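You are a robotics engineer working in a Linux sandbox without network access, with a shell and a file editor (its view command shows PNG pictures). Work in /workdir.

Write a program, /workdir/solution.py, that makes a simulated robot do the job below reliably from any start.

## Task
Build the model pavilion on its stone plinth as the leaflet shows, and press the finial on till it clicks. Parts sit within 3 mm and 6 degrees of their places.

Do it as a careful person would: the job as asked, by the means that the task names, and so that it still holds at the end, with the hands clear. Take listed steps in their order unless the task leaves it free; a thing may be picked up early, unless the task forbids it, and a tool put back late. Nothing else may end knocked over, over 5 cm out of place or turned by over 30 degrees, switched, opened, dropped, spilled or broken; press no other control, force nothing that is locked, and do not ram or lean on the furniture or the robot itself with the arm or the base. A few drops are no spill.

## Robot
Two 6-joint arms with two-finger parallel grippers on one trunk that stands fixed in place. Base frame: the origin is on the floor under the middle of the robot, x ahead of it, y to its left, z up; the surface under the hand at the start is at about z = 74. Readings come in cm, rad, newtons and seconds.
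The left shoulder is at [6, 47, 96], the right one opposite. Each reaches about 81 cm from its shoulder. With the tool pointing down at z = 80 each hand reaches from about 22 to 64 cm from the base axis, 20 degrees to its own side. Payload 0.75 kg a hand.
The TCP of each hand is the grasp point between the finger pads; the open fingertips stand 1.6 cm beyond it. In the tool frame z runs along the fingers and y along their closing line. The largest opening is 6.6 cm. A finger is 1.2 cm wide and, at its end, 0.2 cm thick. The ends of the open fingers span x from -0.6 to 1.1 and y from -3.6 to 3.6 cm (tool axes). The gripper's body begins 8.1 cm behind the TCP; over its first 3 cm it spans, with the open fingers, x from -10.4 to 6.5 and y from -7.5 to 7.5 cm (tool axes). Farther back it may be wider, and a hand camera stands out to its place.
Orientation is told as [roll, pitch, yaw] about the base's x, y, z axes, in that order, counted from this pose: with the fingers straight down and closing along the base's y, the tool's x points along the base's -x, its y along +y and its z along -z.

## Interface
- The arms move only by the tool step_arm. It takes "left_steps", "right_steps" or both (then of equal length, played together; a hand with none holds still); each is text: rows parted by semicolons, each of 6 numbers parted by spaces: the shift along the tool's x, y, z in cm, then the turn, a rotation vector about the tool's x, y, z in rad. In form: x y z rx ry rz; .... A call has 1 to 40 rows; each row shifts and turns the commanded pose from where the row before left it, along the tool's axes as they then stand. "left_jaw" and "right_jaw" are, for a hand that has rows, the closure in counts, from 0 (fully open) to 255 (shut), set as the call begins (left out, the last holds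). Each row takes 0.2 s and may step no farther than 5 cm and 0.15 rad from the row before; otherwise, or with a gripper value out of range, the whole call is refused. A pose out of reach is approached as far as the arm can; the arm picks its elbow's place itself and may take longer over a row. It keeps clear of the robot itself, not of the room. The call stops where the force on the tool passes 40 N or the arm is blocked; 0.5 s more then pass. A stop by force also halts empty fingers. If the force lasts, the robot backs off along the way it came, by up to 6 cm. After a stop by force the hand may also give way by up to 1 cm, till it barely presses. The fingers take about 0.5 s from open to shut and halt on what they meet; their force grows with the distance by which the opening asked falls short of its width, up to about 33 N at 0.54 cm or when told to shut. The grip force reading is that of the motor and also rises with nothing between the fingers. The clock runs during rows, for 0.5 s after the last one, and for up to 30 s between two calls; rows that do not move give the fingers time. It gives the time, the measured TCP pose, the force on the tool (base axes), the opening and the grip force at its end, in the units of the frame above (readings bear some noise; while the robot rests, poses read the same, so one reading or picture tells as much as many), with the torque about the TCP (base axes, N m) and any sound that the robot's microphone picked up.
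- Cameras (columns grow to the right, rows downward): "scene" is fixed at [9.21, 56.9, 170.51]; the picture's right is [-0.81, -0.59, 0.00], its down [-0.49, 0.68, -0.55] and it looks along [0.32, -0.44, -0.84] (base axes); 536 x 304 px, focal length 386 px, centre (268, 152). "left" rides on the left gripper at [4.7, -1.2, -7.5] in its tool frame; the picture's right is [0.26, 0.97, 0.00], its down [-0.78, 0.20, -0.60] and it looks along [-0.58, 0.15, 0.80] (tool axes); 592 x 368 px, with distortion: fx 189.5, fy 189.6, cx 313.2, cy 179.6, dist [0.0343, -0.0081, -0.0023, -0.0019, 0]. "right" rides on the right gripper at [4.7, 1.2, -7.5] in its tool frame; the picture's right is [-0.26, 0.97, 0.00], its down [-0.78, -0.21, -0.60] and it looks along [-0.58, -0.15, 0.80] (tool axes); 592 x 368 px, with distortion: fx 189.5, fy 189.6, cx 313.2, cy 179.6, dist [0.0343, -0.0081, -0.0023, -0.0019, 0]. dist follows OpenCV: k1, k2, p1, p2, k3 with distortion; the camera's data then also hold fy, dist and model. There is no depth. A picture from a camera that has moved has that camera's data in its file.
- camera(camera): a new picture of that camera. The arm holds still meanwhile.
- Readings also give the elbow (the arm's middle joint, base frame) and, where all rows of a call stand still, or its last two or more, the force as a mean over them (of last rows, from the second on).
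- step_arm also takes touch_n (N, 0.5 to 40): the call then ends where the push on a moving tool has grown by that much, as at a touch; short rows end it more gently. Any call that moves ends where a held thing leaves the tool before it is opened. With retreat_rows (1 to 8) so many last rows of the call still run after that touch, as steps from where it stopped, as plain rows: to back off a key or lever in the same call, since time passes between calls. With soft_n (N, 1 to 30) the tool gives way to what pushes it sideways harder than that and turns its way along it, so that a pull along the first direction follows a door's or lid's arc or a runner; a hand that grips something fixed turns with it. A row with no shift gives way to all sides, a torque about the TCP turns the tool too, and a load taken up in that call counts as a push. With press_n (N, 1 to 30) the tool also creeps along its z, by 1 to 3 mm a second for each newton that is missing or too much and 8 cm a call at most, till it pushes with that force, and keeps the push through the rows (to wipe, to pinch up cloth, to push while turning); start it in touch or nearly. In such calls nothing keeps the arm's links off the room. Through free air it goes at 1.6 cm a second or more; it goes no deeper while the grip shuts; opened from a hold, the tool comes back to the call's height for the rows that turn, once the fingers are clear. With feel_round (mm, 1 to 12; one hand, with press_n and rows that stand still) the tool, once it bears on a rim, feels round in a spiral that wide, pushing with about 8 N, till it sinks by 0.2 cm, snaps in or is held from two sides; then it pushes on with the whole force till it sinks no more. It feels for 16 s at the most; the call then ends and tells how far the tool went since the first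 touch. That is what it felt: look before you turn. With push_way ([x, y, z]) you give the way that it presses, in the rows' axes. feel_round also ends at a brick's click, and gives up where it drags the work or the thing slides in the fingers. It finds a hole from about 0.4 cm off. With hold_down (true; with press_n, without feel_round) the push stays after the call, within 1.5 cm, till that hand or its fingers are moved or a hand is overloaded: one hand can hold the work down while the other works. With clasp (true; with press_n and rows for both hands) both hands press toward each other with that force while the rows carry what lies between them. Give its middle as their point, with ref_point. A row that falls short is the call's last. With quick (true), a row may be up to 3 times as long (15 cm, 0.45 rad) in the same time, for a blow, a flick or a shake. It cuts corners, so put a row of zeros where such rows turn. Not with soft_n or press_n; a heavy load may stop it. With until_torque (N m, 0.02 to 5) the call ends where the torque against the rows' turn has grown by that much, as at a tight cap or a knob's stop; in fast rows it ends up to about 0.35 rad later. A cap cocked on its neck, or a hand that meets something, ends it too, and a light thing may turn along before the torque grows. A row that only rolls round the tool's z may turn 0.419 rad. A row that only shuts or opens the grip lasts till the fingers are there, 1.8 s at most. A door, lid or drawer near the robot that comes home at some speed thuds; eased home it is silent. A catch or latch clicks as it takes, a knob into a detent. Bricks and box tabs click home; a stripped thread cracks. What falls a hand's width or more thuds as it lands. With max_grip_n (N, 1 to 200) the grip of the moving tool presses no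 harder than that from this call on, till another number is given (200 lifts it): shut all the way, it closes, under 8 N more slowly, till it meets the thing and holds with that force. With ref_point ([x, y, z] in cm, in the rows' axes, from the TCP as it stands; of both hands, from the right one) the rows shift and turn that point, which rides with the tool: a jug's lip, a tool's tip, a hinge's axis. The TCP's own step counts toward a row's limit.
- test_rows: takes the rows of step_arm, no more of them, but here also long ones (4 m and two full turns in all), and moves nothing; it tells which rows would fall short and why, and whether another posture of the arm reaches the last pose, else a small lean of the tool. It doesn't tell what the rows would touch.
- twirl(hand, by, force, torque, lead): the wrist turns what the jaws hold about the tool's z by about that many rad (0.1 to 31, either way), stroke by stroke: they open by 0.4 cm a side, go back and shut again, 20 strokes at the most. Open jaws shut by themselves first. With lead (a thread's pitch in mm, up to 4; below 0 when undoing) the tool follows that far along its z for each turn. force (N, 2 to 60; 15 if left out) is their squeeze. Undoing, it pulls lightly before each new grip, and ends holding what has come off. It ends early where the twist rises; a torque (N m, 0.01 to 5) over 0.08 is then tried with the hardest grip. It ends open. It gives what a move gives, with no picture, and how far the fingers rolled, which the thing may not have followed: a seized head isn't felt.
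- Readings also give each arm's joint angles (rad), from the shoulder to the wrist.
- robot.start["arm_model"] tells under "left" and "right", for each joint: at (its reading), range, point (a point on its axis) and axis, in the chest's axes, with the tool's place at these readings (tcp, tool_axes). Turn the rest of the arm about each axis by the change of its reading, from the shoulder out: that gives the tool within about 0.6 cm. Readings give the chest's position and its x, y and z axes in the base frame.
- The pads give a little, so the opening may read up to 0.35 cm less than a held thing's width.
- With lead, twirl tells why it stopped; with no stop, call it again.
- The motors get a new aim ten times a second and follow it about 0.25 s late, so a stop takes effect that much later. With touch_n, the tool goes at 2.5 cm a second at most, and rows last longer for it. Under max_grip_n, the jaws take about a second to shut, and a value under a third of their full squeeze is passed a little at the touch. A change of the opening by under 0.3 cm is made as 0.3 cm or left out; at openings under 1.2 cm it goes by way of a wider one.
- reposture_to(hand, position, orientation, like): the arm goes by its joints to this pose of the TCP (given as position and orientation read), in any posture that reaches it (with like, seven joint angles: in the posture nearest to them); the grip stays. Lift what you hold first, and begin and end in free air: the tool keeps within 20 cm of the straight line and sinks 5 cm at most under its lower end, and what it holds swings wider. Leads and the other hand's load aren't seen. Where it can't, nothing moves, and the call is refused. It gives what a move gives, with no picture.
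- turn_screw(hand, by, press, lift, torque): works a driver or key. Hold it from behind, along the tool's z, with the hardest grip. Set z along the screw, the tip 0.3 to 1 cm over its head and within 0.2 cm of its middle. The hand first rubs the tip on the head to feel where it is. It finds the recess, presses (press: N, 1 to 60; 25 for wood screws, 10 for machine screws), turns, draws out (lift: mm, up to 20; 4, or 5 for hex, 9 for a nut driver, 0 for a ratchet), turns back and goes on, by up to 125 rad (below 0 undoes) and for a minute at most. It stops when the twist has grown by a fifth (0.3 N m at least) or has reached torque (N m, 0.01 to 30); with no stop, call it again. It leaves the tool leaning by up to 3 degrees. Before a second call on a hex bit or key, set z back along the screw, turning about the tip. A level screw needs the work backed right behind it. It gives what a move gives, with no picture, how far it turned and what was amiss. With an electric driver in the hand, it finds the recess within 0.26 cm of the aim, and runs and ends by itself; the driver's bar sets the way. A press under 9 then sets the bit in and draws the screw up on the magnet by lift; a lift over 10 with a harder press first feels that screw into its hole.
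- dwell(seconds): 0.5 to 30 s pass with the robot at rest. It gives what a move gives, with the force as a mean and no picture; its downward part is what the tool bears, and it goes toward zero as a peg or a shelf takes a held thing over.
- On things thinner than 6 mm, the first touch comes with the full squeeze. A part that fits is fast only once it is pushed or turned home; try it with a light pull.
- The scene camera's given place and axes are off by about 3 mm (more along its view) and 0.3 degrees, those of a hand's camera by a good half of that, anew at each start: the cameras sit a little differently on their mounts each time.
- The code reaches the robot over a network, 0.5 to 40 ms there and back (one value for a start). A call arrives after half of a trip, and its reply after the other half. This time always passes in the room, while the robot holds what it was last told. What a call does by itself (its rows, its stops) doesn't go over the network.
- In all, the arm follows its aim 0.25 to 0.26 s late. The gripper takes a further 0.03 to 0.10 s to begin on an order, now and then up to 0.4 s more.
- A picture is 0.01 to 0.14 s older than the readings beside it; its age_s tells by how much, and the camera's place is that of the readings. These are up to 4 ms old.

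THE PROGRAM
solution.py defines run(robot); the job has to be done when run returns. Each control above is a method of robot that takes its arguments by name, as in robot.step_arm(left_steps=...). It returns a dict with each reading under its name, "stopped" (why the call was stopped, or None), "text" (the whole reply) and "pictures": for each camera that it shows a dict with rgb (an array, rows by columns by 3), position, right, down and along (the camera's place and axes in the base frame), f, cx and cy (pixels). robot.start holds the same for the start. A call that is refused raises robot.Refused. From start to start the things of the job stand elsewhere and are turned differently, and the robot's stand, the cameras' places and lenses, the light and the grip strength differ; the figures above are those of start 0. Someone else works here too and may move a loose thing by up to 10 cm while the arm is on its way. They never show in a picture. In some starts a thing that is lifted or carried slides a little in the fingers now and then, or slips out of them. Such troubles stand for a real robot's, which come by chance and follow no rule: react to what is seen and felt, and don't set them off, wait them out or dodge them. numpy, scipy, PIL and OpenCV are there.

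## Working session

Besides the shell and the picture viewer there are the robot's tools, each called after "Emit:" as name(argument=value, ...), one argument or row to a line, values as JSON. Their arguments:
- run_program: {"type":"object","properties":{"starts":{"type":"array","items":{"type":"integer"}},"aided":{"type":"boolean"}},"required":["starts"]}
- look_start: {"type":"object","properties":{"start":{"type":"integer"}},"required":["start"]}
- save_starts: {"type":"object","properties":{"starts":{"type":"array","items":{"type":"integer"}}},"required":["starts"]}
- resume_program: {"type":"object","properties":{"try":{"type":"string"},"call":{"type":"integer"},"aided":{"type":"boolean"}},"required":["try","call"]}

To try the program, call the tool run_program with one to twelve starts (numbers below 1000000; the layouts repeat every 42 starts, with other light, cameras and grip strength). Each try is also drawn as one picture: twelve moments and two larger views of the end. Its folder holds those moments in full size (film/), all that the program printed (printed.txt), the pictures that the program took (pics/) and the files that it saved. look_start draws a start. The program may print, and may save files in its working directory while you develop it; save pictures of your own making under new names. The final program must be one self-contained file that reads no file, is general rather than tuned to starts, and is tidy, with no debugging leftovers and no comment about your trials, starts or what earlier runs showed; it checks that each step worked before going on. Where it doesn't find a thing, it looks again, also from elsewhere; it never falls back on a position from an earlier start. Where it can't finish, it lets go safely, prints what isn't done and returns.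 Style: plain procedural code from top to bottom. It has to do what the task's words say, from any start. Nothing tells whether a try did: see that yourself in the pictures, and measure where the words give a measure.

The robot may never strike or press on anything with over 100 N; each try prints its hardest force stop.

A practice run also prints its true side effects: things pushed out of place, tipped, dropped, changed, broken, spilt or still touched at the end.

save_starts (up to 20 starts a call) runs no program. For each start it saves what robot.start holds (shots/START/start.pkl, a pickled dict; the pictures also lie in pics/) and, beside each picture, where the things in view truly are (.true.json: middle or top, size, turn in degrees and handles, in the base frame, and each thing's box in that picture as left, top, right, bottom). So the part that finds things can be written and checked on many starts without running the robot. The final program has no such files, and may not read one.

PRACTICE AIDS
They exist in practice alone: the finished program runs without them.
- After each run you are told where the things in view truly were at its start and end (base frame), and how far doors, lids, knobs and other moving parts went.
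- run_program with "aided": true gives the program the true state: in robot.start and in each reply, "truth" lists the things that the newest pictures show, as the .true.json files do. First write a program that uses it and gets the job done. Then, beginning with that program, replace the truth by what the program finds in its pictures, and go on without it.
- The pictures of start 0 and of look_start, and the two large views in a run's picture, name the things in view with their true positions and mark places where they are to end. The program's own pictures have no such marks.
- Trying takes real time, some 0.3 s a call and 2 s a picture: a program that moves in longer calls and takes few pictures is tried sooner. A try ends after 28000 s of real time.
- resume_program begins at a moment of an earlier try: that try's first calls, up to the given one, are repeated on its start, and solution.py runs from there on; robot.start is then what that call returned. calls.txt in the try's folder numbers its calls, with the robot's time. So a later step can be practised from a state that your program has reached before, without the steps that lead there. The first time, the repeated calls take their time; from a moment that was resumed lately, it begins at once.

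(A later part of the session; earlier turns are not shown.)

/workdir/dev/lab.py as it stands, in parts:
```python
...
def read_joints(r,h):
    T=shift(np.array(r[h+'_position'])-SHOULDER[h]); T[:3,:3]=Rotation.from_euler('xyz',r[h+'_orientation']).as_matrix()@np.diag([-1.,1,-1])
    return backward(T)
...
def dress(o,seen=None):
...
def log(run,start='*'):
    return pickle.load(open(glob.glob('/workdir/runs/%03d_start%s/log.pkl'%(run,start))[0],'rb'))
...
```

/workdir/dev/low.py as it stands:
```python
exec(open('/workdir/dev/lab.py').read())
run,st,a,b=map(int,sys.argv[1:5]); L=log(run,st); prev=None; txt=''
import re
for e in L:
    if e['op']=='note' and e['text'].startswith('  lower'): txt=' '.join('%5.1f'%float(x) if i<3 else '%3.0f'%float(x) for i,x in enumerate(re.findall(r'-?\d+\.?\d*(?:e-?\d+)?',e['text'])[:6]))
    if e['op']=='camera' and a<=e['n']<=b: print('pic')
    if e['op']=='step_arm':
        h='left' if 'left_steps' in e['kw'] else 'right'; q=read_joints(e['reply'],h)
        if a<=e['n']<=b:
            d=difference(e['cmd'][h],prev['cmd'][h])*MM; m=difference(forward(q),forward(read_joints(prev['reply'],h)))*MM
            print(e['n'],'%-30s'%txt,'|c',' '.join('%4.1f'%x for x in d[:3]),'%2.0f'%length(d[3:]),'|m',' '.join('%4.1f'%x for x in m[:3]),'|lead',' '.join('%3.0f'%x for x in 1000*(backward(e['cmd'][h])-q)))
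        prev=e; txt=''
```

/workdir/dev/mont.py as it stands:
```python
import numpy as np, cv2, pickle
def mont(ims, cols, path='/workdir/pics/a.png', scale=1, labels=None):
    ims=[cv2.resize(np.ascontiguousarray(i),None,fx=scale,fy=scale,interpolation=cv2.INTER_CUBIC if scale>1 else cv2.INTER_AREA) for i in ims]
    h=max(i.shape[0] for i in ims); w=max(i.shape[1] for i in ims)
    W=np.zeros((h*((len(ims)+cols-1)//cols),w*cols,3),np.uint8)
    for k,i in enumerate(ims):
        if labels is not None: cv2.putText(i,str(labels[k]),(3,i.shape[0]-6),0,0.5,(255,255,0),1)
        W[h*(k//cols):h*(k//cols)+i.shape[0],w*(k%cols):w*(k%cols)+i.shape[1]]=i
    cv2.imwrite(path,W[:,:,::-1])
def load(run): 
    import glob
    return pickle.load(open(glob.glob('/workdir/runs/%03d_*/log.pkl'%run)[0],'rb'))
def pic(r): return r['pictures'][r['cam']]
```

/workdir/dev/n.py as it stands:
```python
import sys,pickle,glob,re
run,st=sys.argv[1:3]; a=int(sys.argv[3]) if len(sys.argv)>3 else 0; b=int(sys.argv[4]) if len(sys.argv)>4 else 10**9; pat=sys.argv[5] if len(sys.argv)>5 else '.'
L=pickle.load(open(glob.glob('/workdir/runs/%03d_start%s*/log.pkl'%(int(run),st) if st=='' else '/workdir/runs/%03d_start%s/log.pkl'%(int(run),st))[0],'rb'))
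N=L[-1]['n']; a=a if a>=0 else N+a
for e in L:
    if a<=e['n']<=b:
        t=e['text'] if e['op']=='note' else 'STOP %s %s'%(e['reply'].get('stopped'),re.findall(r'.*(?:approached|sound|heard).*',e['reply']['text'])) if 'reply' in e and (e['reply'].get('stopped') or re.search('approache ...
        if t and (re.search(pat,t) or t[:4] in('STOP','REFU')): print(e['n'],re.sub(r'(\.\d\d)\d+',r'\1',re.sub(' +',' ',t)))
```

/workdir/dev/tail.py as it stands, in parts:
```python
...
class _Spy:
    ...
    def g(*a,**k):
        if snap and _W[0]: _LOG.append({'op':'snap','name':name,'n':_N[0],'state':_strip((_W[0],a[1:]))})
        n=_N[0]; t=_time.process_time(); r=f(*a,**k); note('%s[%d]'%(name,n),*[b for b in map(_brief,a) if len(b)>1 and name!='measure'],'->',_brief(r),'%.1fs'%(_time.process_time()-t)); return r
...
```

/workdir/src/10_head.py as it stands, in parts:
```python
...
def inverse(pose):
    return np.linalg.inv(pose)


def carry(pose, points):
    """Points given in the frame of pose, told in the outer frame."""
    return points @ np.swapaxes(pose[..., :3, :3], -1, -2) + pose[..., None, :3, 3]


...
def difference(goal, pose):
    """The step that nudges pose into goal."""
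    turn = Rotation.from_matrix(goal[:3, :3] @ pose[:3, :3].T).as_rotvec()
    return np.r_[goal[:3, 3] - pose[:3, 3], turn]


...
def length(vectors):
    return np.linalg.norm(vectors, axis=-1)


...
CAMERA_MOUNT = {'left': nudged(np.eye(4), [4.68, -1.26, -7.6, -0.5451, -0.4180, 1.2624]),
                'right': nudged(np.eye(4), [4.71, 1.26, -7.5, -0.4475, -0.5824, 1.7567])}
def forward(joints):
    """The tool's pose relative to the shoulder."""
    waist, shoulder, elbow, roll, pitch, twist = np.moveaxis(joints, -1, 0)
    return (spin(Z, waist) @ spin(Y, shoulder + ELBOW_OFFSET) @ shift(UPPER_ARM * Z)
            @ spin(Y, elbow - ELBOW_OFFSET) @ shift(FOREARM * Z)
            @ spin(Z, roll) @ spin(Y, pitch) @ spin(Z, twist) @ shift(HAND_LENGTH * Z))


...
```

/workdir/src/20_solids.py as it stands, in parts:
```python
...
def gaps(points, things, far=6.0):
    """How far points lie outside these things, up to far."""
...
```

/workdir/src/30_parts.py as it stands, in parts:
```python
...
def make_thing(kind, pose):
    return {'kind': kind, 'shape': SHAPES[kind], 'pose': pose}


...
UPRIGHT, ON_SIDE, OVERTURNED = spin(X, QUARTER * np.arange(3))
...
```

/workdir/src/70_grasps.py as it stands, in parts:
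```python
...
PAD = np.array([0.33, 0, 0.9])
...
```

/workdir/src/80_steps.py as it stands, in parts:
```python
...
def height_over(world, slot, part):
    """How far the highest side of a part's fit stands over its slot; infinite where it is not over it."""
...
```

```bash
cd /workdir/dev; python3 att.py 27 upper 0 | head -8; python3 low.py 27 0 552 600; echo; python3 low.py 27 3 708 756
```

```text
 0  551- 590 x  pad   0.0   0.5 z   0.8  -0.0  -0.6 |  0.79  0.88  0.64 |  -1.4   2.2  13.0   -30    24    32
 0  597- 622 x  pad  -0.0   0.5 z   0.8  -0.0  -0.6 |  0.52  0.42  0.61 |  -1.7  -5.3  13.3    -2     5   -10
 0  626- 655 x  pad  -0.1   0.4 z   0.8  -0.0  -0.6 |  0.72  0.74  0.64 |  -2.9  -0.7   9.0   -11   -73   -28
 0  665- 692 x  pad  -0.1   0.5 z   0.9  -0.0  -0.5 |  0.73  0.69  0.72 |   0.5   0.4  10.6    -9    58    -3
 0  697- 711 x  pad  -0.2   0.4 z   0.9  -0.0  -0.4 |  0.62  0.52  0.73 |   0.2  -1.2   8.4   -10   -53   -27
 0  715- 733 x  pad  -0.2   0.4 z   0.9  -0.0  -0.4 |  0.67  0.38  0.71 |  -0.1  -0.4   8.6     4   -50     2
 0  778- 832 vx pad  -0.0   0.5 z   0.9  -0.0  -0.5 |  0.68  0.89  0.70 |   2.8   1.3   5.6    -4   129     1
 0  839- 875 x  pad   0.2   0.4 z   0.9  -0.0  -0.5 |  0.78  0.62  0.68 |  -6.2  -0.9   9.6   -67    -2     7
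pic
553                                |c  2.5  2.0 -10.0 13 |m  0.8 -1.6  0.7 |lead  -1 -11 -11  15  -1  -6
554   0.8  -1.4 -22.4   4   3  -2  |c -1.4 -1.6 -2.9  0 |m  0.2 -0.3 -0.9 |lead  -4  -5 -17  13   1  -7
555   0.2   0.1 -23.0   8   7   4  |c  0.6  1.9 -0.6  0 |m  0.2 -0.8  0.2 |lead  -3 -10  -5  14   1  -8
556   0.0   0.5 -22.0  10   8   3  |c -0.3  1.0  1.0  0 |m  0.0  0.0 -0.4 |lead  -3 -15   0  14   2  -9
557  -0.1   1.3 -22.2  16   8   5  |c  2.7  1.6  1.8  0 |m -0.5  0.4 -2.1 |lead   3 -23   1  14   0  -5
558  -0.1   1.2 -21.8  16   8   7  |c -1.7 -0.6 -4.3  0 |m  0.2 -0.4  0.2 |lead  -0 -19   9  17  -5 -14
559   0.4   0.6 -19.8  12   7   9  |c -1.8  0.1  0.2  0 |m -0.3  1.7 -2.4 |lead  -3 -20   3  16  -1 -12
560   0.3   1.1 -20.0  14   7   7  |c  3.5  1.9 -3.3  0 |m  0.0 -0.4 -2.2 |lead   4 -20   6  16  -4 -13
561   0.4  -0.6 -17.6  10   6   5  |c  0.1  0.2 -4.9  0 |m  0.6 -0.0 -1.2 |lead   4 -14   4   9  -2  -9
562   0.4  -0.4 -15.3  11   7  11  |c -3.9 -2.4 -5.3  0 |m  0.3  0.1 -0.1 |lead  -4  -2  -3   7   1 -10
563  -0.3  -0.2 -13.8  17  13  12  |c  1.0  1.9 -2.0  0 |m  0.1  0.4 -1.7 |lead  -1  -5   4   6  -2  -9
564  -0.6   0.1 -13.6  24  16   8  |c -2.2 -1.1 -3.4  0 |m  0.2  0.3 -2.0 |lead  -5  -3   3   4  -3 -11
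565  -0.8  -0.3 -11.8  26  18   8  |c -0.8 -0.8  1.3  0 |m  0.1  0.2 -0.0 |lead  -7  -2  -2   3   1  -7
566  -1.0  -0.4  -9.7  25  20   5  |c -0.7 -0.7  0.5  0 |m -0.6  0.0 -0.0 |lead  -8  -2  -6   1   2  -6
567  -1.2  -0.6  -9.7  25  20   4  |c -0.1  0.9 -4.2  0 |m  0.4 -0.3 -0.1 |lead  -7  -0   5   2  -5 -10
568  -0.6  -0.6  -9.6  24  21   4  |c -0.3 -0.1  3.2  0 |m  0.1  0.2 -0.0 |lead  -7  -6   3  -2  -3  -4
569  -1.0  -0.1  -9.4  28  23   2  |c  2.4  1.0 -0.4  8 |m  0.0 -0.1 -0.0 |lead  -2  -4  -1  -6  -1  -2
570  -1.2  -0.2  -9.3  27  25   1  |c -3.7 -0.9 -1.3  0 |m -0.2 -0.1  0.0 |lead  -8  -4   1 -11   1  -0
571  -1.1  -0.1  -9.4  29  23   1  |c -0.2 -0.2  1.4  0 |m -0.2  0.3  0.0 |lead  -8  -4  -4 -12   3   2
572  -1.0   0.2  -9.2  32  27  -2  |c  3.5  2.8 -1.9  0 |m  0.7 -0.6 -0.4 |lead   0  -8   6 -18  -2  -0
573  -0.8  -0.1  -9.2  31  27  -2  |c -4.6 -3.4  1.7  0 |m  0.0  1.5  0.2 |lead -10  -3 -10 -21   4   2
574  -1.5   0.1  -8.4  31  34   6  |c -1.0 -1.0  0.7  0 |m -2.5 -0.7  0.5 |lead  -9  -1 -11 -15   2   3
575  -1.8  -1.2  -8.6  25  35   0  |c  0.7 -0.5 -2.4  0 |m -0.1 -0.2 -0.0 |lead  -7   5 -15 -15   0   1
576   0.9  -0.6  -9.4  26  30  -3  |c  2.3  2.6  0.2  7 |m -0.1 -0.6 -0.2 |lead  -3   1  -6  -7   2   0
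577   1.0  -0.5  -9.4  26  30  -2  |c  4.1  1.2  1.7  0 |m  0.3  0.4  0.0 |lead   4  -4  -2  -7  -7   5
578   1.2   0.0  -9.2  29  28   1  |c -4.8 -3.8 -4.0  0 |m  0.5 -0.9 -0.1 |lead  -6   6  -9 -10  -2  -1
579   0.8  -0.3  -9.2  24  30  -1  |c  0.3  2.7  2.0  0 |m  0.5 -0.2 -0.2 |lead  -4  -8   9 -12  -6  -5
580   0.4   0.7  -9.0  25  32  -3  |c  0.8  1.0  0.3  0 |m  0.2 -0.1  0.0 |lead  -2 -11  13 -11  -6  -6
581  -0.1   0.9  -8.6  25  35  -1  |c  2.2  1.3  1.2  0 |m -0.3  1.2  0.2 |lead   2  -9   6 -13  -6  -2
582  -0.3   0.9  -8.6  25  35   1  |c -1.7  0.2 -6.2  0 |m  0.8 -0.5 -0.4 |lead  -1  -0   8 -16  -2  -6
583  -0.2  -0.5  -8.8  23  35   4  |c -0.0  0.6 -3.9  0 |m  0.9  0.0 -0.5 |lead  -2   2  13 -18  -6  -6
584  -0.9   0.2  -8.2  31  39   7  |c -5.3 -5.4  4.0  0 |m -0.9  0.3  0.5 |lead -12   6  -7 -21   2   5
585  -1.9   0.5  -7.5  36  42   5  |c -1.1  1.6  4.7  0 |m -0.9  0.2  0.1 |lead -12  -9   7 -19  -1   3
586  -1.1   0.6  -8.1  34  41  -6  |c  1.6  2.2 -4.5  0 |m -0.3  0.0 -0.1 |lead  -8  -6  16 -16  -8  -7
587  -0.2   0.2  -8.3  30  40  -8  |c -0.7 -2.6 -4.6  0 |m -0.0 -0.1 -0.0 |lead -10  10   2 -17  -7  -9
588   0.1  -0.0  -8.1  30  41  -3  |c  0.1  2.7  0.6  0 |m  0.4 -0.8 -0.3 |lead  -9  -0  18 -17  -6  -9
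589   0.1   0.1  -8.1  30  42  -3  |c  6.6 -3.1 12.3 23 |m  0.3 -0.4  0.0 |lead  -2  -6  -6 -10   1   1
pic
pic
592                                |c  0.1 -1.6 27.3 16 |m -2.3  2.3  0.7 |lead  -3 -41 -22  -0  10   7
593                                |c  2.0 -1.5 17.1 29 |m  1.9 -1.5 17.6 |lead  -3 -41 -16  10   0   2
594                                |c -4.0 -2.1 -29.5 106 |m -3.5 -6.4 -6.4 |lead  -2 -10   1  12  -2 -10
595                                |c  9.8  4.5 18.7 40 |m  5.8  4.7  0.8 |lead   5 -37  -7  10   1  -2
596                                |c -7.9 -6.4 -13.9 33 |m -4.6 -2.7 -0.7 |lead  -2  -7 -23   5   1   5
pic
pic
599                                |c  6.5  2.2  1.6 26 |m  2.3 -0.7  1.6 |lead   6  -7 -21   8   1   4
600                                |c -3.0 -0.4  0.1  6 |m -0.0  0.4  0.1 |lead   2 -13 -12   5  -4   1

pic
pic
710                                |c -1.5  0.5 -11.6 21 |m  0.7  0.8 -0.0 |lead   3 -14 -13  -5  -6   8
711   0.1   1.6 -21.8 -11 -11  -9  |c -0.0 -1.5 -3.1  0 |m  0.4 -0.1 -1.2 |lead   1 -10 -14  -3  -9   5
712   0.6   0.4 -21.9 -19 -14  -6  |c  0.0 -0.7 -1.2  0 |m  1.5 -0.5 -0.1 |lead  -0  -9 -13  -5  -4   6
713   0.4   0.1 -20.6 -19 -13  -6  |c  0.9  3.4 -0.5  0 |m -0.0 -0.3  0.2 |lead   6 -13  -4  -8  -6  12
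714  -0.8  -1.0 -20.3 -23  -9  -9  |c -2.2 -0.5  2.7  0 |m -1.2  0.6 -2.1 |lead   2 -23  -2  -3  -5   3
715  -1.1  -1.1 -20.4 -24  -7  -7  |c -1.6 -1.7 -3.0  0 |m  0.3  0.1 -0.7 |lead  -2 -20   0  -3  -9   0
716   0.0  -0.3 -18.5 -22 -11  -4  |c -0.8 -0.7 -2.0  0 |m -0.1  0.8 -1.4 |lead  -4 -17  -3  -5  -7   1
717  -0.0  -0.6 -17.7 -24  -9  -5  |c  1.4 -1.8 -3.7  0 |m -0.1 -0.9 -2.2 |lead  -4  -9 -13  -4  -5   1
718   0.7  -0.8 -16.3 -25 -10  -9  |c  0.2  3.9 -1.9  0 |m  0.1 -0.4 -0.7 |lead   2 -14  -1  -6  -4   9
719  -0.0  -0.3 -14.1 -25 -10  -9  |c  1.0 -1.5 -1.7  0 |m -0.4  0.2 -3.0 |lead   1 -10 -11  -5  -3   7
720  -0.5  -0.3 -13.1 -26  -4 -10  |c -0.4 -1.3 -1.8  0 |m  0.6  0.0 -0.9 |lead  -2  -9 -11  -5  -5   7
721  -0.1   0.1 -10.3 -24  -8 -10  |c -0.4  3.0 -0.5  0 |m  0.0 -0.8 -0.6 |lead   3 -15  -1  -2  -1   6
722  -0.4  -0.3  -9.4 -24  -8 -12  |c  0.5 -2.4  3.5  0 |m -0.4  0.5 -0.1 |lead  -0 -14 -15  -0   4   1
723  -1.2  -0.3  -8.5 -25  -1 -10  |c -0.1  3.4 -4.2  0 |m  0.5 -0.2  0.0 |lead   4 -17   4  -5  -6   8
724  -0.5   0.0  -8.7 -24  -7 -10  |c  1.1 -1.4  5.3  0 |m -0.9  0.4  0.1 |lead   3 -17 -13   2   2  -2
725  -1.0  -0.6  -8.5 -25  -3  -7  |c -4.1 -1.2 -2.8  0 |m  1.1 -0.0 -0.5 |lead  -4 -22   4  -1  -2   1
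726  -0.1   0.0  -8.8 -22  -8  -4  |c  3.6  0.6  4.1  0 |m -1.0  0.7  0.4 |lead   1 -18 -14  -3   2   4
727  -0.7  -0.8  -8.1 -26  -3 -11  |c -1.5  2.2 -4.5  0 |m  0.5 -1.0 -0.5 |lead   4 -22   6  -5  -4  11
728   0.5  -0.1  -8.9 -22 -12  -9  |c -1.6 -1.4 -3.3 13 |m  0.1 -0.0 -0.0 |lead  -0 -13  -4   2   8  -0
729  -0.7  -0.1  -8.1 -24  -5 -10  |c  2.4 -0.6  4.8  0 |m -1.4  1.0  0.1 |lead   1  -9 -24   3  14  -6
730  -0.8  -0.7  -8.0 -28  -3  -4  |c -1.7 -3.1  1.1  0 |m  0.3  0.5 -0.0 |lead  -5  -9 -27   3  14  -7
731   0.8   0.1  -8.5 -26 -11   1  |c -2.1  0.4 -2.1  0 |m  0.0 -1.0  0.4 |lead  -6 -14 -11   1   6  -5
732   1.2  -0.1  -8.7 -24 -15  -5  |c  3.5  2.6 -3.0  0 |m -0.1 -0.3  0.2 |lead   2  -6 -16  -1   5   0
733   0.3   0.3  -8.9 -25 -12  -4  |c -0.9 -2.5 -1.1  0 |m  0.1  0.0 -0.5 |lead  -3  -3 -20   2   4  -7
734   0.0   0.2  -9.0 -26 -10   0  |c  0.3 -0.3 -1.0  0 |m  0.3 -0.2 -0.0 |lead  -3  -0 -20  -1   4  -4
735  -0.0   0.1  -8.5 -26 -10   0  |c  0.2 -0.5 -0.5  0 |m  0.3 -0.2 -1.0 |lead  -3  -1 -22   0   6  -5
736  -0.3  -0.0  -8.5 -28 -10  -1  |c -2.9  1.5  1.3  0 |m  0.0  0.2 -1.0 |lead  -5 -14  -6   2   5  -6
737  -0.6  -0.2  -7.5 -28 -10  -1  |c  3.2 -0.8 -4.1  0 |m -0.3 -0.1 -1.8 |lead  -2  -1 -21  -0   6  -1
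738  -0.5  -0.3  -6.4 -28  -8  -2  |c  0.4 -0.7 -2.2  0 |m  0.5 -0.7 -0.8 |lead  -2   2 -22  -0   6   3
739  -0.4   0.1  -4.7 -26 -10  -3  |c  1.8  2.8  6.8  0 |m -1.1  0.3 -0.5 |lead   4  -9 -26   2  13  -1
740  -1.7  -0.6  -8.7 -26  -8  -5  |c -5.1 -1.5  6.3  0 |m -0.2  0.6  0.0 |lead  -3 -28 -11   3  11  -7
741  -0.9   0.7  -7.9 -22 -14   1  |c -0.6 -0.3 -7.1  0 |m  0.7 -0.1  0.3 |lead  -5 -20  -1  -2  -1   1
742  -0.2   0.6  -7.6 -22 -19  -1  |c -0.5  0.6 -0.8  0 |m -0.1 -0.1 -0.7 |lead  -5 -21  -1   2   2   1
743  -0.6  -0.3  -8.1 -24 -15  -4  |c  3.0 -1.7  5.6  0 |m -1.7  1.0 -0.2 |lead  -4 -16 -24   1   4  -5
744  -0.7  -0.3  -7.6 -22 -11  -6  |c  0.2 -0.4  0.6  0 |m  0.7 -0.3  1.5 |lead  -4 -16 -20   1   1  -4
745   1.1   1.4  -6.5 -18 -26   0  |c  0.6  3.3 -3.8  9 |m  0.1  0.2 -0.0 |lead  -0 -15 -12   0  -2  -1
746   0.5   0.9  -8.1 -18 -25   0  |c  0.4  1.8 -1.7  0 |m  0.4 -0.2  0.2 |lead   3 -16  -5  -3  -5   5
747   0.7   0.5  -8.0 -18 -26  -4  |c  0.6 -1.0 -2.0  0 |m -0.2  0.1 -1.3 |lead   2 -11 -10  -4  -6   6
748   0.3   0.2  -8.4 -18 -24  -4  |c -0.4 -0.9 -1.5  0 |m  0.8 -0.4  0.2 |lead   1  -7 -13  -2  -1   3
749   0.5   0.3  -6.9 -18 -26  -5  |c  0.7  0.6 -0.4  0 |m  0.2 -0.3  0.2 |lead   2  -7 -11  -0  -2   1
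750  -0.3  -0.5  -7.5 -21 -20  -7  |c  1.1  0.2  0.8  0 |m -0.2  0.2 -0.8 |lead   3  -7 -17   1   0   0
751  -0.6  -0.4  -7.8 -20 -19  -5  |c  0.4  0.1 -1.0  0 |m  0.0 -0.1 -0.1 |lead   4  -5 -18  -2   1   4
752  -0.4  -0.2  -6.8 -19 -21  -4  |c -0.5 -0.8 -0.4  0 |m  0.1 -0.0 -0.0 |lead   2  -4 -18  -1  -1   2
753  -0.4  -0.2  -6.7 -20 -21  -5  |c -0.1 -0.4 -0.4  0 |m  0.4 -0.6 -0.1 |lead   2  -4 -18   1   2   0
754  -0.5  -0.3  -6.7 -20 -21  -5  |c -2.1 -1.3  4.7  3 |m -0.5  0.6 -0.2 |lead  -1 -14 -14  -4   1   6
pic
pic
```

```bash
cd /workdir/dev; cat > b9.py <<'E'
exec(open('/workdir/dev/lab.py').read())
import re,collections
note=lambda *a:None
ops=collections.Counter(); H=collections.defaultdict(list); B=[]
for st in (0,3,5,6,7,8,11,14,17,37):
    L=log(27,st); lastfit=None; heard=''; low=False; F=0
    for e in L:
        if 'reply' in e:
            m=re.search(r'heard.*',e['reply']['text'])
            if m: ops[e['op'],m[0]]+=1; heard+=m[0][6:]
        if e['op']=='snap' and e['name']=='seat': slot=e['state'][1][1]; heard=''
        if e['op']=='note' and e['text'].startswith('lower['): low=True
        if e['op']=='fit':
            lastfit=e
            if low:
                w=dress(e['world']); arm=[a for a in w['arms'].values() if a['held']]
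                if arm:
                    arm=arm[0]; H[slot['kind'],slot['support']].append(height_over(w,slot,arm['held']))
                    if slot['kind']=='beam':
                        c=carry(inverse(arm['grip']),CAMERA_MOUNT[arm['hand']][None,:3,3]); B.append([st,gaps(c,[make_thing('beam',UPRIGHT)],20)[0]])
            low=False
        if e['op']=='note' and e['text'].startswith('measure[') and B and len(B[-1])==2: B[-1].append(float(re.search(r'-> \[([\d.]*)',e['text'])[1]))
        if e['op']=='note' and e['text'].startswith('press_home'):
            w=dress(lastfit['world']); arm=[a for a in w['arms'].values() if a['held']][0]; g=inverse(arm['grip'])
            tips=carry(g,np.array([[-.15,0,1.6],[.87,0,1.6]]))
            print(st,e['n'],'pad',carry(g,PAD[None])[0].round(2),'tilt %.0f'%np.degrees(np.arccos(-g[2,2])),'lowest %.2f'%tips[:,2].min(),'width',arm['width'],heard)
print(ops)
for k,v in H.items(): print(k,np.sort(v).round(2))
B=np.array(B)
for lo,hi in((0,2),(2,3),(3,4),(4,6),(6,20)):
    m=(B[:,1]>=lo)&(B[:,1]<hi); print(lo,hi,m.sum(),np.percentile(B[m,2],[10,50,90]) if m.any() else '',set(B[m,0]))
E
python3 b9.py
```

```text
3 1154 pad [-0.02 -0.18  0.86] tilt 83 lowest 0.24 width 2.2  snap
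3 1232 pad [-0.    0.01  1.09] tilt 41 lowest 0.21 width 2.16 
5 985 pad [-0.07 -0.19  0.89] tilt 81 lowest 0.24 width 2.21  snap
5 1070 pad [ 0.27 -0.19  1.08] tilt 32 lowest 0.20 width 2.16 
6 1168 pad [-0.04 -0.15  0.92] tilt 91 lowest 0.40 width 2.21  snap
6 1413 pad [ 0.6  -0.05  0.45] tilt 69 lowest -0.30 width 1.85  thud
7 1297 pad [-0.02 -0.06  0.84] tilt 90 lowest 0.30 width 2.2  snap
7 1468 pad [-0.19  0.07  1.12] tilt 62 lowest 0.33 width 2.2 
8 1446 pad [-0.   -0.23  0.89] tilt 91 lowest 0.35 width 2.2  snap
8 1560 pad [ 0.85 -0.04  0.82] tilt 69 lowest 0.07 width 2.2  thud
14 1767 pad [ 0.09 -0.45  1.04] tilt 84 lowest 0.43 width 2.19 
14 1822 pad [0.12 0.18 0.77] tilt 61 lowest -0.04 width 2.18 
14 1947 pad [ 0.01 -0.01  0.83] tilt 50 lowest -0.04 width 2.14 
14 2071 pad [-0.07  0.19  0.76] tilt 47 lowest -0.11 width 2.18 
14 2117 pad [0.01 0.08 0.76] tilt 58 lowest -0.07 width 2.14 
14 2170 pad [-0.2   0.51  0.73] tilt 71 lowest -0.01 width 2.02 
17 1454 pad [ 0.01 -0.14  0.96] tilt 91 lowest 0.43 width 2.18  snap
17 1514 pad [-0.07 -0.02  0.66] tilt 60 lowest -0.15 width 2.22 
17 1568 pad [-0.12 -0.16  0.73] tilt 53 lowest -0.12 width 2.18 
17 1617 pad [-0.01  0.19  0.75] tilt 96 lowest 0.28 width 2.18 
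37 1132 pad [-0.02 -0.04  0.91] tilt 91 lowest 0.38 width 2.2 
37 1188 pad [-0.03  0.57  0.78] tilt 71 lowest 0.04 width 2.2  snap
Counter({('step_arm', 'heard: snap'): 7, ('step_arm', 'heard: thud'): 4, ('step_arm', 'heard: pop'): 1})
('table', 'plinth') [0.02 0.03 0.03 0.03 0.05 0.06 0.08 0.12 0.13 0.62 0.69 0.71 0.71]
('railing', 'plinth') [0.   0.02 0.02 0.02 0.02 0.02 0.03 0.03 0.03 0.03 0.03 0.03 0.04 0.05 0.06 0.07 0.07 0.08 0.08 0.09 0.09 0.1  0.11 0.13 0.16 0.18 0.3  0.4  0.49 0.6  0.65 0.69 0.7  0.7  0.76 0.76 0.78 0.79 0.81
 0.82 0.82 0.86 1.12  inf]
('column', 'plinth') [0.   0.   0.   0.   0.   0.01 0.01 0.01 0.01 0.01 0.01 0.01 0.01 0.02 0.02 0.02 0.02 0.02 0.02 0.02 0.02 0.02 0.03 0.03 0.03 0.03 0.04 0.04 0.04 0.04 0.04 0.05 0.05 0.05 0.06 0.06 0.07 0.1  0.15
 0.22 1.28 1.32 1.33 1.36 1.37 1.41 1.41 1.43 1.45]
('beam', 'column') [0.   0.02 0.03 0.03 0.03 0.03 0.04 0.04 0.04 0.04 0.05 0.06 0.07 0.07 0.08 0.09 0.11 0.11 0.14 1.12 1.15 1.16 1.17 1.18 1.21 1.22 1.23 1.26 1.29 1.32 1.4  1.51  inf  inf  inf]
('beam', 'beam') [0.01 0.03 0.04 0.05 0.07 0.07 0.07 0.07 0.08 0.09 0.13 0.16 0.19 0.31 0.46 0.46 0.5  0.52 0.53 0.53 0.55 0.61 0.62 0.62 0.63 0.64 0.64 0.66 0.66 0.68 0.68 0.69 0.7  0.71 0.72 0.72 0.72 0.72 0.72
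 0.73 0.73 0.74 0.75 0.76 0.77 0.78 0.79 0.86 0.91 0.92 0.96 0.98 1.13 1.14 1.19 1.22 1.22 1.23 1.26 1.27 1.28 1.3  1.36 1.36 1.38 1.39 1.43 1.45 1.53 1.53 1.53 1.57  inf  inf  inf  inf]
('large roof', 'beam') [0.09 0.1  0.11 0.11 0.11 0.16 0.22 0.54 0.62 0.65 0.67 0.76 0.83 0.88]
('lantern', 'large roof') [0.02 0.03 0.04 0.04 0.05 0.05 0.07 0.15 0.74]
('small roof', 'lantern') [0.01 0.03 0.05 0.05 0.07 0.08 0.08 0.14 0.73 0.74  inf]
('finial', 'small roof') [0.02 0.05 0.06 0.13 0.15 0.15 0.16 0.16 0.17 0.18 0.19 0.2  0.22 0.22 0.23 0.24 0.25 0.27 0.27 0.28 0.35 0.56 0.76 0.77 0.86 0.88 0.92 0.96 0.97 1.11 1.16 1.21 1.34 1.46 1.51 1.64 1.75 1.78 1.82
  inf  inf  inf  inf  inf  inf  inf  inf  inf]
0 2 18 [0.481 0.685 0.783] {np.float64(0.0), np.float64(37.0), np.float64(7.0), np.float64(11.0), np.float64(14.0), np.float64(17.0)}
2 3 42 [0.32  0.645 0.799] {np.float64(0.0), np.float64(3.0), np.float64(5.0), np.float64(6.0), np.float64(7.0), np.float64(8.0), np.float64(37.0), np.float64(11.0), np.float64(14.0), np.float64(17.0)}
3 4 11 [0.69 0.77 0.83] {np.float64(0.0), np.float64(3.0), np.float64(37.0), np.float64(6.0), np.float64(8.0), np.float64(14.0), np.float64(17.0)}
4 6 19 [0.71  0.83  0.902] {np.float64(0.0), np.float64(3.0), np.float64(6.0), np.float64(8.0), np.float64(14.0), np.float64(17.0)}
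6 20 21 [0.78 0.82 0.9 ] {np.float64(0.0), np.float64(3.0), np.float64(5.0), np.float64(6.0), np.float64(7.0), np.float64(8.0), np.float64(37.0), np.float64(14.0)}
```

```bash
cd /workdir/dev; cat > pr.py <<'E'
"""pr.py run start:n ...: the press that ended at call n"""
exec(open('/workdir/dev/lab.py').read())
import re
run=int(sys.argv[1])
for a in sys.argv[2:]:
    st,n=map(int,a.split(':')); L=log(run,st); n0=[int(re.search(r'\[(\d+)',e['text'])[1]) for e in L if e['op']=='note' and e['text'].startswith('press_home') and e['n']==n][0]
    R=[e for e in L if e['op']=='step_arm' and n0<=e['n']<=n]; h='left' if 'left_steps' in R[0]['kw'] else 'right'; T0=forward(read_joints(R[0]['reply'],h)); print(a,h)
    print('  '+' | '.join('%.0f %.1f,%.1f w%.2f%s'%(e['reply'][h+'_ft_force'][2],10*difference(forward(read_joints(e['reply'],h)),T0)[2],10*length(difference(forward(read_joints(e['reply'],h)),T0)[:2]),e['reply'][h+'_width'],' '.join(re.findall('heard:( .*)',e['reply']['text']))) for e in R),R[0]['reply'][h+'_grasp_force'])
E
python3 pr.py 27 3:1154 6:1168 8:1446 14:1767 14:1822 37:1132 37:1188 17:1617
```

```text
3:1154 right
  2 0.0,0.0 w2.20 | 7 0.0,0.4 w2.20 | 12 -1.6,0.3 w2.20 snap | 21 -4.3,0.4 w2.20 | 32 -4.3,0.5 w2.20 | 1 -4.5,0.1 w2.20 | -2 -4.3,0.5 w2.20 32.6
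6:1168 right
  4 0.0,0.0 w2.21 | 8 -0.4,1.1 w2.21 | 12 -1.3,1.5 w2.21 snap | 24 -4.5,2.5 w2.21 | 36 -5.0,2.3 w2.21 | 1 -4.3,1.6 w2.21 | -3 -3.9,1.6 w2.21 28.0
8:1446 right
  4 0.0,0.0 w2.20 | 8 -0.3,0.1 w2.20 | 20 -3.9,0.4 w2.20 snap | 29 -4.3,0.7 w2.20 | 1 -3.4,1.1 w2.20 | -3 -3.3,1.0 w2.20 33.5
14:1767 right
  5 0.0,0.0 w2.19 | 13 -0.6,0.2 w2.19 | 17 -3.8,0.4 w2.19 | 25 -3.9,0.7 w2.19 | 36 -5.0,0.5 w2.19 | 0 -4.3,0.6 w2.19 | -3 -4.0,0.6 w2.19 32.3
14:1822 right
  4 0.0,0.0 w2.18 | 8 -0.1,0.4 w2.18 | 12 -0.1,0.7 w2.18 | 21 -0.3,1.0 w2.18 | 28 -0.6,1.3 w2.18 | 2 0.2,1.0 w2.18 | -1 0.7,1.4 w2.18 32.3
37:1132 right
  4 0.0,0.0 w2.20 | 9 -0.2,0.5 w2.20 | 17 -0.8,0.5 w2.20 | 25 -4.8,1.3 w2.20 | 36 -4.7,1.4 w2.20 | 0 -4.7,1.1 w2.20 | -2 -4.8,1.1 w2.20 33.0
37:1188 left
  4 0.0,0.0 w2.20 | 6 -0.1,0.1 w2.20 | 13 -0.7,0.7 w2.20 | 22 -2.9,1.0 w2.20 snap | 36 -3.2,0.2 w2.20 | 2 -2.7,0.3 w2.20 | -3 -2.3,0.7 w2.20 33.1
17:1617 right
  4 0.0,0.0 w2.18 | 7 -0.5,0.5 w2.18 | 19 -1.1,1.6 w2.18 | 26 -2.0,1.6 w2.18 | 38 -2.4,1.6 w2.18 | 2 -1.5,1.6 w2.18 | -3 -1.4,1.6 w2.18 33.1
```

```bash
cd /workdir/dev; python3 n.py 27 11 -25 | cut -c1-150 | tail -14; python3 n.py 27 37 -12 | cut -c1-150| tail -8; echo; python3 n.py 27 7 662 700 | grep -v trial| cut -c1-170; echo;  python3 n.py 27 3 272 305 | cut -c1-170 | grep -v 'travel'
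```

```text
1063 let_go[1060] left 3.00 -> None 0.0s
1063 hand_over[1048] left -> True 2.7s
1063  move_on 6.10 3.37 inf
1065 travel[1063] left [ 0. -0.35 1.75 0. 1.45 0. ] -> True 0.3s
1067 travel[1063] right [ 0.78 0.85 1.14 1.36 0.83 -1.94] -> True 0.6s
1068  trial 2 [0.54 1. ] [3.86 0. ] 1.19
1068  trial 3 [0.09 1. ] [0.04 0. ] 1.04
1068  trial 4 [0.49 1. ] [5.01 0. ] 1.04
1068 measure[1067] -> [0.59 1. ] 0.2s
1068  grip [ -6.43 -4.42 -6.99 37.34 -100.28 -5.80]
1068 hand_over[1063] right -> False 2.3s
1068 fill[635] beam@ -> False 254.5s
1068 set_aside[1068] right -> None 0.0s
1070 travel[1068] right [ 0. -0.35 1.75 0. 1.45 0. ] -> True 0.7s
1448  trial 12 [0.53 0.12 0.15] [1.89 0.84 2.12 ] 0.37
1448  trial 13 [0.45 0.12 0.18] [1.08 2.03 0.64] 0.41
1448 measure[1446] -> [0.57 0.17 0.17] 10.3s
1448 seat[1437] right finial@ 14 -> None 14.5s
1448 fill[1087] finial@ -> False 305.3s
1448 set_aside[1448] right -> None 0.0s
1450 travel[1448] left [ 0. -0.35 1.75 0. 1.45 0. ] -> True 0.2s
1452 travel[1450] right [ 0. -0.35 1.75 0. 1.45 0. ] -> True 0.5s

662 measure[660] -> [0.81 0.88 0.83] 1.4s
662  height 0.00 [ 0.16 -0.02 0.03 1.64 0.25 -8.82]
662 seat[629] right column@ -> None 7.4s
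662  height 0.00 [ 0.16 -0.02 0.03 1.64 0.25 -8.82]
662 fill[605] column@ -> True 15.3s
662 plan_for[662] [4] 0.00 -> plan(1.83 left beam@[39.4 37.7 74. ]) 4.4s
664 travel[662] right [ 0. -0.35 1.75 0. 1.45 0. ] -> True 0.3s
666 travel[662] left [-0.25 0.45 1.79 -0.02 0.89 -0.05] 6.60 -> True 0.8s
667 measure[666] -> [0.96 1. ] 0.1s
668 glide[667] left 0.30 3.20 -> True 0.0s
669 glide[668] left 0.17 -> True 0.0s
670 close_on[667] left beam@[39.4 37.7 74. ] 3.20 -> True 0.0s
671 glide[670] left -> True 0.0s
672 glide[671] left -> True 0.0s
672 pick_up[662] plan(1.83 left beam@[39.5 37.7 77. ]) -> True 0.9s
672  move_on inf 1.55 inf
674 STOP stopped in row 9 (left hand): the held thing left the tool; the commanded pose is now the measured one []
676 travel[674] left [-1.58 0.05 2.43 1.27 1.06 -1.18] 6.60 -> True 0.4s
679 travel[677] left [ 0.16 0.29 2.6 -1.71 1.12 1.24] 6.60 -> True 0.6s
682 travel[680] left [-1.36 1. 0.97 1.07 2.04 2.45] 6.60 -> True 0.6s
685 travel[683] left [ 0. -0.35 1.75 0. 1.45 0. ] -> True 0.4s
688 travel[683] right [ 1.16 0.45 1.92 -2.66 0.49 -2.33] 6.60 -> True 1.1s
692 travel[689] right [1.01 0.42 1.99 2.8 0.56 1.13] 6.60 -> True 0.8s
695 travel[693] right [ 1.53 1.02 0.67 -0.91 1.42 1.87] 6.60 -> True 0.7s
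696 find_in[696] [6] beam@[41.5 13.5 84.9] [18] 18 -> (beam@[44.2 21. 75.6] 0.83) 4.1s
696 seek[674] beam@[44.2 21. 75.6] -> True 8.7s
696 plan_for[696] [4] 0.40 -> plan(1.77 left beam@[44.2 21. 75.6]) 0.2s
698 travel[696] right [ 0. -0.35 1.75 0. 1.45 0. ] -> True 0.3s
700 travel[696] left [-0.47 0.9 0.94 -0.15 1.55 -0.52] 6.60 -> True 0.7s

272 measure[270] -> [0.92 0.85 0.87] 0.6s
272  height 0.02 [ 0.38 -0.28 0.10 5.24 -5.82 2.11]
272 seat[196] left railing@ -> None 5.5s
272  height 0.02 [ 0.38 -0.28 0.10 5.24 -5.82 2.11]
272 fill[185] railing@ -> True 7.5s
272 plan_for[272] [1] 0.00 -> plan(0.40 left railing@[28. 25.7 75. ]) 0.1s
277  trial 2 [0.26 0.81] [0.69 0.56] 0.93
277  trial 3 [0.30 0.81] [0.78 0.54] 0.96
277  trial 4 [0.27 0.79] [0.66 0.56] 0.92
277  trial 5 [0.29 0.79] [0.71 0.56] 0.94
277  trial 6 [0.31 0.81] [0.70 0.57] 0.97
277  trial 7 [0.32 0.79] [0.73 0.57] 0.96
277  trial 8 [0.30 0.79] [0.68 0.55] 0.95
277  trial 9 [0.30 0.80] [0.77 0.54] 0.96
277  trial 10 [0.27 0.81] [0.67 0.56] 0.93
277  trial 11 [0.30 0.79] [0.69 0.56] 0.95
277  trial 12 [0.29 0.79] [0.73 0.55] 0.93
277 measure[276] -> [0.29 0.8 ] 2.1s
277 lose[277] railing@[27.9 25.7 75. ] -> None 0.0s
277 pick_up[272] plan(0.40 left railing@[27.9 25.7 75. ]) -> False 2.8s
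297 find_in[297] [6] railing@[27.9 25.7 75. ] [18] 18 -> (railing@[27.9 25.7 75. ] 0.71) 5.6s
297 seek[277] railing@[27.9 25.7 75. ] -> True 9.2s
297 plan_for[297] [1] 0.20 -> plan(0.45 left railing@[27.9 25.7 75. ]) 0.1s
302  trial 2 [0.17 1. ] [0.9 0.39] 1.01
302  trial 3 [0.13 1. ] [1.70 0.21] 0.92
302  trial 4 [0.22 1. ] [1.21 0.54] 1.03
302  trial 5 [0.24 1. ] [1.09 0.48] 1.06
302  trial 6 [0.14 1. ] [0.87 0.36] 0.99
302  trial 7 [0.22 1. ] [1.02 0.46] 1.05
302  trial 8 [0.31 1. ] [0.51 0.37] 1.19
302  trial 9 [0.22 1. ] [1.18 0.52] 1.04
302  trial 10 [0.21 1. ] [1.24 0.58] 1.01
302  trial 11 [0.23 1. ] [1.76 0.64] 0.98
302  trial 12 [0.31 1. ] [0.51 0.39] 1.19
302 measure[301] -> [0.31 1. ] 0.4s
302 lose[302] railing@[27.9 25.7 75. ] -> None 0.0s
302 pick_up[297] plan(0.45 left railing@[27.9 25.7 75. ]) -> False 1.2s
```

```bash
cd /workdir/dev; cat show.py; python3 n.py 27 14 67 150 'measure|find_in|plan_for' | cut -c1-150; python3 n.py 27 17 1228 1270 'measure|find_in|plan_for' | cut -c1-150; python3 n.py 27 6 672 710 'measure|find_in|plan_for' | cut -c1-150; python3 show.py 27:3 railing 277 302
```

```text
"""show.py run start n... [kind] : overlays of the state after the fit that followed pictures n"""
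exec(open('/workdir/dev/lab.py').read())
ims=[]; lab=[]; size=(360,270); cols=4; full=False; pre=False; kind=None; raw=False
for a in sys.argv[1:]:
    if ':' in a: L=log(*map(int,a.split(':'))); continue
    if a in('full','zoom'): full=a=='full'; continue
    if a in('pre','post'): pre=a=='pre'; continue
    if a=='raw': raw=not raw; continue
    if a=='big': size=(592,368); cols=2; continue
    if not a.isdigit(): kind=a.replace('_',' ') if a!='any' else None; continue
    k=[i for i,e in enumerate(L) if e['op']=='camera' and e['n']>=int(a)][0]; e=L[k]; v=view_of(e); w=e['world']
    m=[x for x in L[k:] if x['op']=='fit']
    part=None
    if m and m[0]['n']-e['n']<2:
        w2=dress(m[0]['world']); part=w['things'][m[0]['part']]
        if not pre: v=view_of(dict(e,world=w2)); w=w2; part=w['things'][m[0]['part']]
    if kind or not part:
        part=min([t for t in w['things'] if kind in(None,t['kind'])],key=lambda t:length(middle_of(t)-carry(v['pose'],np.array([[0,-3,10.]]))[0]))
    th=[part]+[t for t in without(w['things'],part) if full or length(middle_of(t)-middle_of(part))<t['shape']['radius']+4]
    if full: im=overlay(v,[] if raw else th,w['things'],size,zoom=size[0]/592,at=carry(v['pose'],np.array([[-.9,.2,10.]])))
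    else: im=overlay(v,[] if raw else th,w['things'],size,at=carry(part['pose'],part['shape']['points'])[:,None].repeat(2,1).reshape(-1,3)-np.tile([[0,0,0],[0,0,2.]],(len(part['shape']['points']),1)))
    ims.append(im); lab.append('%d %s'%(e['n'],v['hand'][0]))
mont(ims,min(cols,len(ims)),labels=lab)
67 plan_for[67] [1] 0.00 -> plan(0.26 left table@[61.3 19.5 74. ]) 0.3s
70 measure[69] -> [0. 1.] 0.5s
92 find_in[92] [6] table@[61.3 19.5 74. ] [18] 18 -> (table@[63. 13.9 74.9] 0.76) 2.7s
92 plan_for[92] [1] 0.20 -> plan(3.20 left table@[63. 13.9 74.9]) 5.0s
97 measure[96] -> [0.32 1. ] 0.5s
120 find_in[120] [6] table@[62.9 14. 74.9] [18] 18 -> (table@[63.2 14. 74.8] 0.83) 2.3s
120 plan_for[120] [1] 0.40 -> plan(3.46 left table@[63.2 14. 74.8]) 3.7s
125 measure[124] -> [0.33 1. ] 0.4s
147 find_in[147] [6] table@[63.1 13.7 74.8] [18] 18 -> (table@[63.1 13.9 74.7] 0.71) 4.3s
147 plan_for[147] [1] 0.60 -> plan(3.38 left table@[63.1 13.9 74.7]) 3.7s
1228 measure[1226] -> [0.9 0.79 0.84] 2.3s
1228 plan_for[1228] [1] 0.00 -> plan(0.25 right large roof@[ 56. -27.9 74. ]) 0.1s
1233 measure[1232] -> [0. 1.] 0.5s
1252 find_in[1252] [5] large roof@[ 56. -27.9 74. ] [18] 18 -> (large roof@[ 56.8 -33.1 74. ] 0.80) 2.7s
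1252 plan_for[1252] [1] 0.20 -> plan(0.28 right large roof@[ 56.8 -33.1 74. ]) 0.1s
1255 measure[1254] -> [0.94 1. ] 0.1s
1266 measure[1265] -> [0.74 1. ] 0.1s
672 measure[670] -> [0.86 0.77 0.78] 1.4s
672 plan_for[672] [3] 0.00 -> plan(0.68 left beam@[35.2 51.6 74. ]) 0.2s
677 measure[676] -> [0.95 1. ] 0.1s
686 plan_for[686] [3] 0.20 -> plan(0.78 left beam@[35.2 51.6 74. ]) 0.2s
689 measure[688] -> [0. 1.] 0.6s
698 find_in[698] [3] beam@[35.2 51.6 74. ] [18] 18 -> (beam@[40.2 53.2 74.1] 0.80) 2.8s
698 plan_for[698] [3] 0.40 -> plan(0.56 left beam@[40.2 53.2 74.1]) 0.2s
701 measure[700] -> [0.95 1. ] 0.1s
```

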